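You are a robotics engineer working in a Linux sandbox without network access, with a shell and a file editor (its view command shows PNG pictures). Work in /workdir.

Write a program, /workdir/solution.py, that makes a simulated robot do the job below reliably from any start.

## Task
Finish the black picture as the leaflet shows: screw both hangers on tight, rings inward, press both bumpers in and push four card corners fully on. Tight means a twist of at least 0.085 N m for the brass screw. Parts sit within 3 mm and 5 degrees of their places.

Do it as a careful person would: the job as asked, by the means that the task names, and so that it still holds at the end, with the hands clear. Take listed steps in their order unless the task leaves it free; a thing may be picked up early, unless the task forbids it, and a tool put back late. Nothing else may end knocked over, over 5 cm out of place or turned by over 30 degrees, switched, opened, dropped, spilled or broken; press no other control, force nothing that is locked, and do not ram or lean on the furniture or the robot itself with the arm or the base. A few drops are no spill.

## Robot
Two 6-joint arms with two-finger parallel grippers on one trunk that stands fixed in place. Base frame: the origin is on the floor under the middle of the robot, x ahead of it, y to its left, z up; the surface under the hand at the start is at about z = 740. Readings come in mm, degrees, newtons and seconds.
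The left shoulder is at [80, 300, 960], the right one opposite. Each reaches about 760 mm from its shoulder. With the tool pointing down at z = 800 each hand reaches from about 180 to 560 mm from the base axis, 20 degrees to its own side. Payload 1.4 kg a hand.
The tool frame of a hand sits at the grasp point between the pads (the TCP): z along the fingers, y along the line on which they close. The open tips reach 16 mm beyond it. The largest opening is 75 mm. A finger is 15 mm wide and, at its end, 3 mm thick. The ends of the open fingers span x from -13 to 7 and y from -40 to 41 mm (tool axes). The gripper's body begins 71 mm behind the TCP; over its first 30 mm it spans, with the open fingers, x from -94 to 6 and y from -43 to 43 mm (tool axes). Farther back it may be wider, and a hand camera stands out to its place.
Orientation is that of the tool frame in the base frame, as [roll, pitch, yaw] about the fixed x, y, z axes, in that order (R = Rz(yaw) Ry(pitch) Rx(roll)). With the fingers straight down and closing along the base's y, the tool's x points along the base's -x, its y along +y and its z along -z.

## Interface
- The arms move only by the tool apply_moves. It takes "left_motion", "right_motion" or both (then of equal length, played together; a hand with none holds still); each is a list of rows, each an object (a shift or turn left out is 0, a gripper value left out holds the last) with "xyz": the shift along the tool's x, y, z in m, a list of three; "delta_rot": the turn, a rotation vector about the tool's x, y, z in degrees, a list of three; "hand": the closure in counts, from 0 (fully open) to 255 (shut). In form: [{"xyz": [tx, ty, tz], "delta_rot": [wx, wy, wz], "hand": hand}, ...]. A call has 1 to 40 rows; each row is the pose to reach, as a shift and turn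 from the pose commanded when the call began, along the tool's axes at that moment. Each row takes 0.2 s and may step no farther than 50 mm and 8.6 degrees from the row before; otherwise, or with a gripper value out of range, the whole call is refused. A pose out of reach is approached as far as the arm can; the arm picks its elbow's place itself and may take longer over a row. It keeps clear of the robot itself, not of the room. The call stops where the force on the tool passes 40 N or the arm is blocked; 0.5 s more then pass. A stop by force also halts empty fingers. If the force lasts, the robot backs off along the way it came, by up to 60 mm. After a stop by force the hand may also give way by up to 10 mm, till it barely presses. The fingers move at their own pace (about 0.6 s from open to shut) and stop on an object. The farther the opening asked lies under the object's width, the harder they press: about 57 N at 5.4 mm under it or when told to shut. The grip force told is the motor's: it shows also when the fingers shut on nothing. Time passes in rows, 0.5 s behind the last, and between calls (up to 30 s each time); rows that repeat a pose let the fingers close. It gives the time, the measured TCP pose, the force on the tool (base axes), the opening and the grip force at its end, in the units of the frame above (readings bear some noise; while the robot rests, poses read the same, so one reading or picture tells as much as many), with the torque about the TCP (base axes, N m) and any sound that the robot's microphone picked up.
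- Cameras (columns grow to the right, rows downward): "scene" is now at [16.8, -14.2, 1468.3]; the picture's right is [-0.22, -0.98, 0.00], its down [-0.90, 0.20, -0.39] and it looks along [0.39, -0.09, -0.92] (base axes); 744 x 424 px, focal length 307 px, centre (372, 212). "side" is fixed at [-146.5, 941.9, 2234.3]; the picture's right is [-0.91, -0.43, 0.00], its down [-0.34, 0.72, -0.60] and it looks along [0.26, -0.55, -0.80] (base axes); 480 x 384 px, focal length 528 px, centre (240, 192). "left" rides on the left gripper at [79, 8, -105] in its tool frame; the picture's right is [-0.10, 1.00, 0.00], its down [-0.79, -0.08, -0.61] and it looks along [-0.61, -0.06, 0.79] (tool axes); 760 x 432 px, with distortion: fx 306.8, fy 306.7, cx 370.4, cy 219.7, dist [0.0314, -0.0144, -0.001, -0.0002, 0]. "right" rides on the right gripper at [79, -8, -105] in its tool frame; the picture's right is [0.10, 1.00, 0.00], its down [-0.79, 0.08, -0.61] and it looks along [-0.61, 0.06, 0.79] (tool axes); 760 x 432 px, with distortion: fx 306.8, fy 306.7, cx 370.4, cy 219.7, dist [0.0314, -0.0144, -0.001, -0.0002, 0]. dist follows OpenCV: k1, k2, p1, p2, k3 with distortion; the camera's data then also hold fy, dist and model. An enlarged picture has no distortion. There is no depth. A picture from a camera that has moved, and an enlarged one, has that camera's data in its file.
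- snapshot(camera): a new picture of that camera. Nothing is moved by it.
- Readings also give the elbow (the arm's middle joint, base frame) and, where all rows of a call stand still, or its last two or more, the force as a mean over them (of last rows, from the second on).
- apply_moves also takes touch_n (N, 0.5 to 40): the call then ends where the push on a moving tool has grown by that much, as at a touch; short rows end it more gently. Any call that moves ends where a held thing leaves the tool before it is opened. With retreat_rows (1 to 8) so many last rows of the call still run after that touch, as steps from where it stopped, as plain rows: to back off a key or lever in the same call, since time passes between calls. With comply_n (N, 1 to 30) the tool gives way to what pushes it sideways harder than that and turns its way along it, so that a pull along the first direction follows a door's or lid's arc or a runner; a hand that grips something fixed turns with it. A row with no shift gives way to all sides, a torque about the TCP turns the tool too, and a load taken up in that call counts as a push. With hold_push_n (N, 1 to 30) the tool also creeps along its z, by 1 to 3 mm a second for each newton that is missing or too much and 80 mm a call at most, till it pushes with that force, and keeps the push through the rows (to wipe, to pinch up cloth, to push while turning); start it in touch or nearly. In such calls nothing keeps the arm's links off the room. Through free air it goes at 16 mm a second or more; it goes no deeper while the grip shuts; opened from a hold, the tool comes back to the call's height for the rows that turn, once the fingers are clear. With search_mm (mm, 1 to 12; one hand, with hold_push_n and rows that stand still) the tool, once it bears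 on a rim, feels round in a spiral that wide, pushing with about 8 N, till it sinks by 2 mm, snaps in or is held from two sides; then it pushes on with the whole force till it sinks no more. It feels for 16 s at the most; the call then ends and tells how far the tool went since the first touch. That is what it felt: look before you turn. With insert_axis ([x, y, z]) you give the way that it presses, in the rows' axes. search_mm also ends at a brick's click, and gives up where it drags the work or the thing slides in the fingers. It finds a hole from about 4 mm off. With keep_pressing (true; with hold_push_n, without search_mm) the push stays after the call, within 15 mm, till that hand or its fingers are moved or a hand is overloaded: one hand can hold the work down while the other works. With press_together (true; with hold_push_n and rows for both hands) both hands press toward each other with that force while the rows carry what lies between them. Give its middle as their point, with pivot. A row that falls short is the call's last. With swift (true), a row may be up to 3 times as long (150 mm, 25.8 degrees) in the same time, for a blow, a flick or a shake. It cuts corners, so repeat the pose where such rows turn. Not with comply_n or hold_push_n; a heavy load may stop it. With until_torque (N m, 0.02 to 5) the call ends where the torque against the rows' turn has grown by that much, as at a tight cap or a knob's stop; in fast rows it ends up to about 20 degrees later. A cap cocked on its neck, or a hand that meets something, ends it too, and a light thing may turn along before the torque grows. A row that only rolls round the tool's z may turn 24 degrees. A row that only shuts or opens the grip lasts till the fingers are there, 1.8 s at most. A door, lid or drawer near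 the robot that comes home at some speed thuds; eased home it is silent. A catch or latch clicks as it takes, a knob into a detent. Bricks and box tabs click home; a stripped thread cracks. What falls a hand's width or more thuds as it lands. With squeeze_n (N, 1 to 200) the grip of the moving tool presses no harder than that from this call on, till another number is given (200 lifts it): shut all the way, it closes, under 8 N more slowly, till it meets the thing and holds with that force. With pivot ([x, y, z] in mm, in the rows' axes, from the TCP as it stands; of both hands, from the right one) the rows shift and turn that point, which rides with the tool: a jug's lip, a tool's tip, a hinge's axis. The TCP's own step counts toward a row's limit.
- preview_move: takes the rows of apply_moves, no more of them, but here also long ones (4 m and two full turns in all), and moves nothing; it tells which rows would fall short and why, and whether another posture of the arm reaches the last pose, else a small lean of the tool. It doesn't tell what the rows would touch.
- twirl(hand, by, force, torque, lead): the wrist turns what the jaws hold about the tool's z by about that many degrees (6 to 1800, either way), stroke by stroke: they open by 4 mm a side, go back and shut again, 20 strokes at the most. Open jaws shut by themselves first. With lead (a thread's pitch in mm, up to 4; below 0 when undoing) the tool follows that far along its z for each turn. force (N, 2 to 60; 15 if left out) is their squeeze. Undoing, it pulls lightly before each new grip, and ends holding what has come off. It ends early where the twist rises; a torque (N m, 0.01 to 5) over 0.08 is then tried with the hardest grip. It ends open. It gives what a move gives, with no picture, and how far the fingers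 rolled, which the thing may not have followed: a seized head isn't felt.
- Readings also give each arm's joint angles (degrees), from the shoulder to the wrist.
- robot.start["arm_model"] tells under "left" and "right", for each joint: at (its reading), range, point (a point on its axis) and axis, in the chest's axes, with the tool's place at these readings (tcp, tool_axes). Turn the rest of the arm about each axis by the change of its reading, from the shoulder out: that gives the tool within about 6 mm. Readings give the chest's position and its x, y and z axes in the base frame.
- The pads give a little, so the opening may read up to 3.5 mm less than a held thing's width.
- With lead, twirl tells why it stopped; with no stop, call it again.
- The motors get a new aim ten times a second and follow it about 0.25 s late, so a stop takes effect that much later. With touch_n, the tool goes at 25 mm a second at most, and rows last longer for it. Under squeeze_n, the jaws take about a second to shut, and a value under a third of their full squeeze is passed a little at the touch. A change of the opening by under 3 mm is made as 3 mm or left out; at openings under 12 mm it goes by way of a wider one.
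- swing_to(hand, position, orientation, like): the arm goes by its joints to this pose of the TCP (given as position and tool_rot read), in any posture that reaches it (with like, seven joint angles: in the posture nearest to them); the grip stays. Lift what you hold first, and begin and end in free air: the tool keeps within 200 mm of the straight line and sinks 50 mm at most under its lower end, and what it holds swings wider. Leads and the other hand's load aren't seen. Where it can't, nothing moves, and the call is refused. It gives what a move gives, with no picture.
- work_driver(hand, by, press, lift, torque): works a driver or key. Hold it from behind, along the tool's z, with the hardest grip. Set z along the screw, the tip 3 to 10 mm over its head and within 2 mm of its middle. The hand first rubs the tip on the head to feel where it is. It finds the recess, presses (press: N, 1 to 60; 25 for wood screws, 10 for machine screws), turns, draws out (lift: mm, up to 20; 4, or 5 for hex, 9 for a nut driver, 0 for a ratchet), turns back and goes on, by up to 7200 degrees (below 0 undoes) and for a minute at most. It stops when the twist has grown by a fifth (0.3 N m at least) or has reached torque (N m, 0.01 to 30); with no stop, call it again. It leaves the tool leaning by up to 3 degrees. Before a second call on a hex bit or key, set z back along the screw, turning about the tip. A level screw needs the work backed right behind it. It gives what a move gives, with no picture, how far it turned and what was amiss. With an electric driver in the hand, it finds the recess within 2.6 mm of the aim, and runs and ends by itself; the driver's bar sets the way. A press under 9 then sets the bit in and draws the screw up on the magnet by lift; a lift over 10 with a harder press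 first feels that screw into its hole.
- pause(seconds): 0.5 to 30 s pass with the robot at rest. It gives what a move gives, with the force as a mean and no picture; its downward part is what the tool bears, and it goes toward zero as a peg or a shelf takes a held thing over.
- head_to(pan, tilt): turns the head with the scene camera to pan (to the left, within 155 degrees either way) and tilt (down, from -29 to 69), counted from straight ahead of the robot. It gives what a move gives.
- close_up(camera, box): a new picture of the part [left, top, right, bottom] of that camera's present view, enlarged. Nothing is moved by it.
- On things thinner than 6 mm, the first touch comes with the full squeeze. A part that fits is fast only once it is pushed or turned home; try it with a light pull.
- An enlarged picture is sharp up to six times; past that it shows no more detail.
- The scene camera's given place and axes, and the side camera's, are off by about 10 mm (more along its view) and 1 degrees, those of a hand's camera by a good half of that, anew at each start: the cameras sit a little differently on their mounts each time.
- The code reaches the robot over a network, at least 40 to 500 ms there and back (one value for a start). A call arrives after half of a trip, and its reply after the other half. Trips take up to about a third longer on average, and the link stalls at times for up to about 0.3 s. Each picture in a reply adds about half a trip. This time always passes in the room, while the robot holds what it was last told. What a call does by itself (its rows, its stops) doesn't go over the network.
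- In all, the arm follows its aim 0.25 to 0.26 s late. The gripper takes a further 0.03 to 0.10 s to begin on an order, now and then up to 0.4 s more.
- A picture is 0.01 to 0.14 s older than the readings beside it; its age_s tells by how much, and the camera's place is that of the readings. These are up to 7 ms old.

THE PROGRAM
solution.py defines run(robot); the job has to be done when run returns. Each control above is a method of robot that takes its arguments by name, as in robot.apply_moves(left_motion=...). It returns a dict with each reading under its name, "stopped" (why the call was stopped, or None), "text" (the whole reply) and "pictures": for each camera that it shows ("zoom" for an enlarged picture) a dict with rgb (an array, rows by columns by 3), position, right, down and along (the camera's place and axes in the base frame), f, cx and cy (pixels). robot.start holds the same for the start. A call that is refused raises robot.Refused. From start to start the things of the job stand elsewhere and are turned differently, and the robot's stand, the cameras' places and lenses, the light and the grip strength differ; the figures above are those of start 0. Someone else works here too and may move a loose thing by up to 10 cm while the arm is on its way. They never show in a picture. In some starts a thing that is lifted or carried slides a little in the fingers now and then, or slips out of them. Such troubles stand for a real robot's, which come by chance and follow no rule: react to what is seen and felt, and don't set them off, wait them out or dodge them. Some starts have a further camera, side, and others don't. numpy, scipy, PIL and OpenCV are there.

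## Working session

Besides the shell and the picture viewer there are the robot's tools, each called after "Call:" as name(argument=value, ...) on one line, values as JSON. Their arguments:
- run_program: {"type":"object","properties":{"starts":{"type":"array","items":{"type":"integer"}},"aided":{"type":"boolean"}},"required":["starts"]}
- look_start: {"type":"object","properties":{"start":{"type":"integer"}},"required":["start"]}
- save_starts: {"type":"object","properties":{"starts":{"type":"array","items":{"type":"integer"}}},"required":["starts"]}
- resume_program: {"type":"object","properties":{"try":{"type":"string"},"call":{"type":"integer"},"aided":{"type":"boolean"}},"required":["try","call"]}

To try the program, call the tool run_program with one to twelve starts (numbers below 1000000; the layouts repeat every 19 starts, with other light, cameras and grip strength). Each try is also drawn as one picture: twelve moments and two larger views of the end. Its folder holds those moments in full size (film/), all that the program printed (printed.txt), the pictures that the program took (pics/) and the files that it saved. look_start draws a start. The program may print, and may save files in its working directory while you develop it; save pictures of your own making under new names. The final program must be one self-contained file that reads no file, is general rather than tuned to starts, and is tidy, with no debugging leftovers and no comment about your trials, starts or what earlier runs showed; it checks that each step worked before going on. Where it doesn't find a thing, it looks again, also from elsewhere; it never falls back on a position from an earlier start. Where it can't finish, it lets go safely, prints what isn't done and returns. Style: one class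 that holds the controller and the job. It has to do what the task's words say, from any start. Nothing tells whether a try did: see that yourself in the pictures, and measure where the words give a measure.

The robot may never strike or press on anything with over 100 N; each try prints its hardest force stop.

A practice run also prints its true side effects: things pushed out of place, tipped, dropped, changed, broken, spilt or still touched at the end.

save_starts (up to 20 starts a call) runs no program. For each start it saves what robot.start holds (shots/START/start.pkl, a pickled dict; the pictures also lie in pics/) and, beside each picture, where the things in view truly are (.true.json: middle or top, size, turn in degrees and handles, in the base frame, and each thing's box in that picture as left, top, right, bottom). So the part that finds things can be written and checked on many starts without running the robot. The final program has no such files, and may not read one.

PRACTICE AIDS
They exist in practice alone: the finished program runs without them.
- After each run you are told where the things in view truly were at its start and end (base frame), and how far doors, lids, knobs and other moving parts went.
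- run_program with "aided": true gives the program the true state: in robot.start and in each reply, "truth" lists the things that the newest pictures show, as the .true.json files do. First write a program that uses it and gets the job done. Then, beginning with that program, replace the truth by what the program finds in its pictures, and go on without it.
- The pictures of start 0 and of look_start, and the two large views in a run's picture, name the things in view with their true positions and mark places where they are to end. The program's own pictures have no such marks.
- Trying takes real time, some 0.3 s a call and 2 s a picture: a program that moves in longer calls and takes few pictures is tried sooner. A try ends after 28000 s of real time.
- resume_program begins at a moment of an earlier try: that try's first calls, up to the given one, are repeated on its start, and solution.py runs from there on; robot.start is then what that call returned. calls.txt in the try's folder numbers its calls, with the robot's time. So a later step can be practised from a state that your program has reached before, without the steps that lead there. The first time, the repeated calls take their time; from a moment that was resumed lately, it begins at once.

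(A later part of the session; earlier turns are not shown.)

View /tmp/m.png

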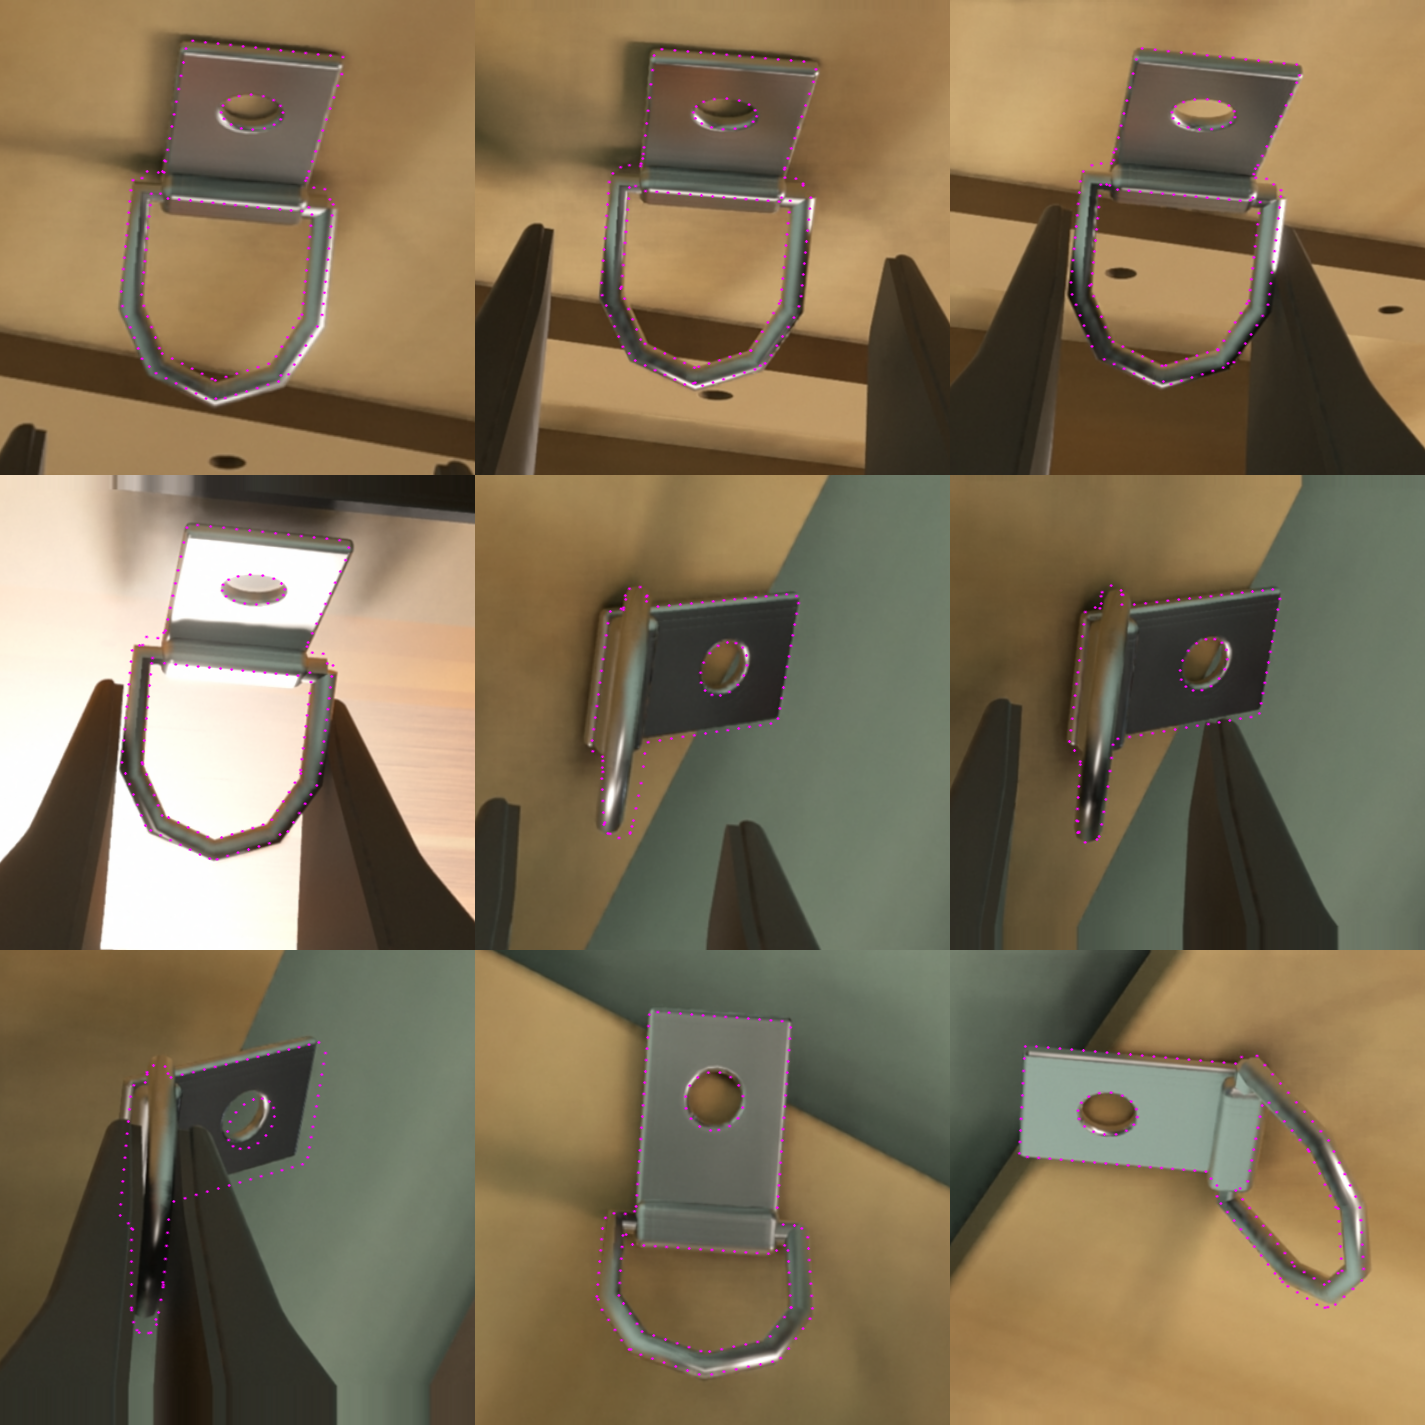

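```bash
cd /workdir && ls && wc -l src/* dev/*.py && cat mk.sh && cat src/a_geom.py src/b_shapes.py
```

```text
__pycache__
dev
lst.py
mk.sh
mont.py
out.txt
pics
runs
shots
show.py
solution.py
src
start0
   183 src/a_geom.py
    87 src/b_shapes.py
   244 src/c_vision.py
   278 src/d_motion.py
   103 src/e_look.py
    84 src/f_survey.py
    85 src/g_handle.py
    52 dev/base0.py
    37 dev/base1.py
    20 dev/e1.py
    19 dev/e10.py
    18 dev/e2.py
    35 dev/e3.py
    13 dev/e4.py
    12 dev/e5.py
    14 dev/e6.py
     6 dev/e7.py
    22 dev/e8.py
    13 dev/e9.py
    81 dev/hook.py
    26 dev/kin0.py
    56 dev/lib.py
    58 dev/off.py
    13 dev/t1.py
    38 dev/t10.py
    30 dev/t11.py
    13 dev/t12.py
    20 dev/t2.py
    16 dev/t3.py
    28 dev/t4.py
    44 dev/t5.py
    22 dev/t6.py
    24 dev/t7.py
    20 dev/t8.py
     8 dev/t9.py
    20 dev/x.py
  1842 total
#!/bin/bash
cd /workdir; cat src/[a-y]_*.py dev/hook.py "$@" > solution.py; python3 -m py_compile solution.py; date
"""Fits hangers, screws, bumpers and card corners to the black picture.

Lengths are in mm and angles in degrees. A pose is a 4 x 4 matrix; most
helpers also take stacks of them.
"""
import itertools
from types import SimpleNamespace as Record

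import cv2
import numpy as np
from scipy.optimize import least_squares
from scipy.sparse.csgraph import dijkstra
from scipy.spatial import ConvexHull
from scipy.spatial.transform import Rotation


# ---------------------------------------------------------------- poses

def turn(axis, degrees):
    """The turn about 'x', 'y' or 'z'."""
    angle = np.radians(degrees)
    i, j = {'x': (1, 2), 'y': (2, 0), 'z': (0, 1)}[axis]
    pose = np.zeros(np.shape(angle) + (4, 4)) + np.eye(4)
    pose[..., i, i] = pose[..., j, j] = np.cos(angle)
    pose[..., j, i] = np.sin(angle)
    pose[..., i, j] = -pose[..., j, i]
    return pose


def shift(x=0.0, y=0.0, z=0.0):
    pose = np.zeros(np.broadcast(x, y, z).shape + (4, 4)) + np.eye(4)
    pose[..., 0, 3], pose[..., 1, 3], pose[..., 2, 3] = x, y, z
    return pose


def pose_of(position, axes):
    pose = shift(*position)
    pose[:3, :3] = Rotation.from_matrix(axes).as_matrix()
    return pose


def twist(step):
    """The pose of a shift and a rotation vector, six numbers in all."""
    pose = shift(*step[:3])
    pose[:3, :3] = cv2.Rodrigues(np.radians(np.array(step[3:], float)))[0]
    return pose


def gap(pose, origin):
    """The shift and rotation vector that lead from origin to pose, in outer axes."""
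    rotation = Rotation.from_matrix(pose[..., :3, :3] @ origin[..., :3, :3].swapaxes(-1, -2))
    return np.concatenate([pose[..., :3, 3] - origin[..., :3, 3], rotation.as_rotvec(degrees=True)], -1)


def stepped(pose, step):
    """The reverse of gap."""
    return shift(*pose[:3, 3]) @ twist(step) @ shift(*-pose[:3, 3]) @ pose


def carry(pose, points):
    """Points, given in the pose's axes, in outer axes."""
    points = np.asarray(points, float)
    if points.ndim == 1:
        return pose[..., :3, :3] @ points + pose[..., :3, 3]
    return points @ pose[..., :3, :3].swapaxes(-1, -2) + pose[..., None, :3, 3]


def norm(vectors):
    return np.linalg.norm(vectors, axis=-1)


def unit(vectors):
    return vectors / np.maximum(norm(vectors), 1e-9)[..., None]


def wrap(degrees):
    return (degrees + 180) % 360 - 180


def heading(pose):
    return np.degrees(np.arctan2(pose[..., 1, 0], pose[..., 0, 0]))


inverse = np.linalg.inv


# ---------------------------------------------------------------- the robot

DOWN = turn('y', 180)
SHOULDER = (60.0, 300.0, 960.0)
SHOULDER_OUT, UPPER_ARM, FOREARM, WRIST = 20.0, 264.0, 252.25, 74.05
FOREARM_BEND = 13.772
WRIST_TO_TCP = np.array([43.97, 0.0, 166.28])
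JOINT_LOW = np.array([-148.0, -88, 20, -88, -88, -118])
JOINT_HIGH = np.array([148.0, 118, 175, 88, 88, 118])
STICTION = np.array([0.2, 0.4, 0.4, 0.25, 0.25, 0.25])
STIFFNESS = np.array([1.4, 1.4, 1.4, 0.175, 0.175, 0.175])  # N m a degree
FULL_OPENING = 75.0
SHELF = (shift(20, 0, -850), np.array([195.0, 440, 22]))

# How an arm differs from its readings: six joint offsets, the sag of joints
# 2 to 5, the play of joint 1, the pose of its foot and that of its camera.
OFFSETS, SAG, PLAY, FOOT, MOUNT = slice(0, 6), slice(6, 10), 10, slice(11, 17), slice(17, 23)
FAULT_MEAN = np.r_[np.zeros(6), 0.04, 0.07, 0.65, 0.45, -0.09, np.zeros(12)]
FAULT_SPREAD = np.r_[1.5, 1.5, 1.5, 4, 3, 4, 0.04, 0.08, 0.2, 0.25, 0.03,
                     20, 16, 4, 0.8, 0.8, 0.3, 5, 5, 6, 0.5, 0.5, 0.5]


def arm_frames(side, joints):
    """The tool's pose, the shoulder, the elbow and the pose of the wrist's first link."""
    swing, lift, bend, pitch, lean, roll = np.moveaxis(joints, -1, 0)
    upper = shift(SHOULDER[0], side * SHOULDER[1], SHOULDER[2]) @ turn('z', swing) @ shift(SHOULDER_OUT)
    elbow = upper @ turn('y', lift) @ shift(z=UPPER_ARM)
    wrist = elbow @ turn('y', bend - FOREARM_BEND) @ shift(z=FOREARM) @ turn('y', pitch + FOREARM_BEND - 180)
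    tool = wrist @ shift(z=-WRIST) @ turn('x', lean) @ turn('z', roll) @ DOWN @ shift(*WRIST_TO_TCP)
    return tool, upper[..., :3, 3], elbow[..., :3, 3], wrist


def arm_joints(side, tool):
    """The joint angles for a tool pose; out of reach, they break the limits."""
    hub = carry(tool, -WRIST_TO_TCP) - np.multiply(SHOULDER, (1, side, 1))
    swing = np.degrees(np.arctan2(hub[..., 1], hub[..., 0]))
    local = turn('z', -swing) @ tool @ DOWN
    total = np.arctan2(local[..., 0, 2], local[..., 2, 2])
    lean = -np.arcsin(np.clip(local[..., 1, 2], -1, 1))
    roll = np.arctan2(local[..., 1, 0], local[..., 1, 1])
    out = np.hypot(hub[..., 0], hub[..., 1]) - SHOULDER_OUT + WRIST * np.sin(total)
    up = hub[..., 2] + WRIST * np.cos(total)
    bend = np.arccos(np.clip((out**2 + up**2 - UPPER_ARM**2 - FOREARM**2) / (2 * UPPER_ARM * FOREARM), -1, 1))
    lift = np.arctan2(out, up) - np.arctan2(FOREARM * np.sin(bend), UPPER_ARM + FOREARM * np.cos(bend))
    lift, bend, total, lean, roll = np.degrees([lift, bend + np.radians(FOREARM_BEND), total, lean, roll])
    return np.stack([swing, lift, bend, wrap(total + 180 - lift - bend), lean, roll], -1)


def gravity_torques(side, joints):
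    """What the arm's own weight loads on joints 2 to 5, in N m."""
    tool, shoulder, elbow, wrist = arm_frames(side, joints)
    knuckle, hub = wrist[..., :3, 3], carry(tool, -WRIST_TO_TCP)
    weights = [(14.4, (shoulder + elbow) / 2), (9.6, (elbow + knuckle) / 2), (4.6, knuckle),
               (3.9, carry(wrist, [40, 0, -WRIST])), (7.4, carry(tool, [-35, 0, -90]))]
    torques = []
    for first, pivot, column in ((0, shoulder, 1), (1, elbow, 1), (2, knuckle, 1), (3, hub, 0)):
        moment = sum(weight * (point - pivot) for weight, point in weights[first:]) / 1000
        torques.append(moment[..., 0] * wrist[..., 1, column] - moment[..., 1] * wrist[..., 0, column])
    return np.stack(torques, -1)


def force_torques(side, joints, point, force):
    """The joint torques, in N m, of a force (base axes) at a point of the tool."""
    points = carry(arm_frames(side, joints[..., None, :] + np.vstack([np.zeros(6), 0.1 * np.eye(6)]))[0], point)
    return (points[..., 1:, :] - points[..., :1, :]) @ force / np.radians(0.1) / 1000


def joint_errors(side, faults, joints, slack=0.0):
    """By how much the joints truly lie beyond their readings."""
    errors = np.zeros(np.shape(joints)) + faults[OFFSETS]
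    errors[..., 0] += faults[PLAY] * slack
    errors[..., 1:5] += faults[SAG] * gravity_torques(side, joints)
    return errors


def foot_pose(side, faults):
    foot = shift(*np.multiply(SHOULDER, (1, side, 1)))
    return foot @ twist(faults[FOOT]) @ inverse(foot)


def beads(start, end, count, radius):
    """A row of spheres (x, y, z, radius)."""
    return np.c_[np.linspace(start, end, count), np.full(count, float(radius))]


def hand_spheres(side, opening):
    """Spheres in tool axes that cover the fingers, the gripper and its camera."""
    finger = np.vstack([beads((4.5, 1.5, 13.5), (-5.5, 1.5, 13.5), 3, 2.2), beads((3.5, 2, 7), (-10, 2, 7), 3, 3.2),
                        beads((2.5, 2.5, -1), (-16, 2.5, -1), 3, 4.5), beads((1, 3.5, -12), (-24, 3.5, -12), 3, 6.5),
                        beads((-2, 6, -28), (-36, 6, -28), 3, 10), beads((-5, 10, -52), (-55, 10, -52), 3, 16)])
    finger[:, 1] += opening / 2
    body = [beads((x, -32, -86), (x, 32, -86), 3, 21) for x in (-8, -44, -80)]
    camera = (83, 8 * side, -110)
    return np.vstack([finger, finger * (1, -1, 1, 1), *body, beads((-44, 0, -115), (-44, 0, -175), 3, 38),
                      beads((10, 0, -130), camera, 3, 13), beads(camera, camera, 1, 26)])


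# ---------------------------------------------------------------- the things

def brick(x, y, z):
    return np.array(list(itertools.product(x, y, z)), float)


def circle(radius, x=0.0, y=0.0, z=0.0, count=24):
    angles = np.arange(count) * 2 * np.pi / count
    return np.c_[x + radius * np.cos(angles), y + radius * np.sin(angles), np.full(count, float(z))]


def lathe(*profile):
    return np.vstack([circle(radius, z=z) for radius, z in profile])


def wire(points, radius):
    """One round rod for each stretch between the points."""
    rods = []
        across = np.linalg.svd((b - a)[None])[2][1:]
        rim = circle(radius, count=10)[:, :2] @ across
        rods.append(np.vstack([a + rim, b + rim]))
    return rods


def shape(name, pieces, pitch, loops=(), **more):
    """A thing made of convex pieces, with flat loops drawn on it.

    The pitch is the spacing of the points at which its outline is tested.
    """
    points = np.vstack(list(pieces) + [loop for loop, _ in loops])
    middle = (points.min(0) + points.max(0)) / 2
    spheres = np.c_[points, np.ones(len(points))][::1 + len(points) // 20]
    return Record(name=name, pieces=pieces, loops=loops, pitch=pitch, points=points, spheres=spheres,
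                  middle=middle, radius=norm(points - middle).max(), **more)


def pinches(place, width, pad=(0.5, 0, 11), pitches=np.arange(-180.0, 180, 6), flips=(0, 180), cost=0.0):
    """Ways to pinch a thing across the y axis of a place on it, with the pad's point there.

    The grips are the thing's poses in tool axes.
    """
    return [Record(grip=inverse(place @ DOWN @ turn('y', pitch) @ turn('z', flip) @ shift(*np.negative(pad))),
                   width=width, pitch=pitch, cost=cost) for pitch in pitches for flip in flips]


TABLE_Z, BOARD_Z, PICTURE_Z = 740.0, 751.0, 824.0
PICTURE_HALF, PICTURE_THICKNESS = np.array([125.0, 100.0]), 22.0
SCREW_HOLES = ((36.0, 86.0), (36.0, -86.0))
BUMPER_HOLES = ((-110.0, 30.0), (-110.0, -30.0))
QUADRANTS = ((1, 1), (-1, 1), (-1, -1), (1, -1))

# The picture's origin is in the middle of its back, with x toward its top.
PICTURE = shape('picture', [], 5, [(np.c_[np.multiply((124.2, 98.7), QUADRANTS), np.zeros(4)], 1)]
                + [(circle(2.6, x, sign * y, count=16), -1) for x, y in ((35.75, 85.25), (-109.4, 30.1)) for sign in (1, -1)])
# How yellow its back is: the rim, the tape, the panel and the label, as (near, far, half width, shade).
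PICTURE_PATTERN = ((-125, 125, 100, 1.0), (-105, 105, 79, 2.0), (-81, 81, 56, 0.9), (50, 72, 25, 0.0))
ROUND = turn('z', np.arange(0.0, 360, 10))
RING_PLANE = shift(15, 0, 2) @ turn('y', -60)
RING = carry(RING_PLANE, [[0, -10, 0], [12, -10, 0], [19.1, -7.1, 0], [22, 0, 0], [19.1, 7.1, 0], [12, 10, 0], [0, 10, 0]])
HANGER = shape('hanger', [brick((-9, 15), (-7.5, 7.5), (0, 1.2)), brick((13, 17), (-7.5, 7.5), (0, 4))]
               + wire(RING, 1.25), 1.2, [(circle(3, z=1.2, count=16), 0), (circle(3, count=16)[::-1], 0)],
               alike=np.eye(4)[None], squeeze=25, play=7,
               holds=pinches(RING_PLANE @ shift(9.5) @ turn('y', 60), 22.5, (0.5, 0, 10))
               + pinches(RING_PLANE @ shift(17) @ turn('y', 90) @ turn('z', 90), 2.5, (-1, 0, 8), np.arange(-72.0, 73, 6), cost=0.2))
SCREW = shape('screw', [lathe((2.5, 0), (2.5, 11)), lathe((4.5, 11), (4.5, 14.5), (3.4, 16))], 0.7,
              alike=ROUND, squeeze=25, play=6, holds=pinches(shift(z=13.2), 9, (0.5, 0, 11.5), flips=(0,)))
BUMPER = shape('bumper', [lathe((1.5, 0), (2.5, 1.5), (2.5, 7)), lathe((7.5, 7), (7.5, 13.5), (5.3, 15.7))], 1,
               alike=ROUND, squeeze=25, play=6, holds=pinches(shift(z=12), 15, (0.5, 0, 11.5), flips=(0,)))
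CORNER = shape('corner', [np.vstack([brick((-36.8, 36.8), (-13.5, 13.5), (0,)),
                                     brick((-39, 39), (-13.5, 13.5), (2.2,)), brick((0,), (-13.5, 13.5), (41.2,))])], 3,
               alike=turn('z', np.array([0.0, 180])), squeeze=25, play=9,
               holds=pinches(shift(z=25), 27, (-2, 0, 5), np.arange(-96.0, 97, 6), flips=(0,)))
PARTS_BOARD = shape('parts board', [brick((-130, 130), (-110, 110), (-11, 0))], 8)
CORNER_BOARD = shape('corner board', [brick((-120, 120), (-110, 110), (-11, 0))], 8)
LEAFLET_LEAN = turn('y', 31)
LEAFLET = shape('leaflet', [carry(LEAFLET_LEAN, brick((0, 1), (-212, 212), (0, 300)))], 12)
BLOCK = shape('tool block', [brick((-35, 35), (-52.5, 52.5), (0, 70))], 4)
DRIVER = shape('driver', [np.vstack([circle(radius, 15 * x, 15 * y, z, 12) for x, y in QUADRANTS
                                     for radius, z in ((2, 111), (6, 115), (6, 216), (2, 220))])], 4)
FINGER_END = np.array([(6.3, 0, -6), (6.3, 0, 13.2), (4.5, 0, 15), (-5.3, 0, 15), (-24, 0, -6),
                       (5.8, 6, -6), (5.8, 2.3, 13), (4.2, 1.8, 14.7), (-5.3, 1.8, 14.7), (-22, 4, -6)])
FINGER = np.vstack([FINGER_END, brick((-70, 7), (0, 26), (-60,))])
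PALM = brick((-94, 8), (-66, 66), (-100, -60))
FINGERS = shape('fingers', [(FINGER_END + (0, FULL_OPENING / 2, 0)) * (1, sign, 1) for sign in (1, -1)], 0.5)
```

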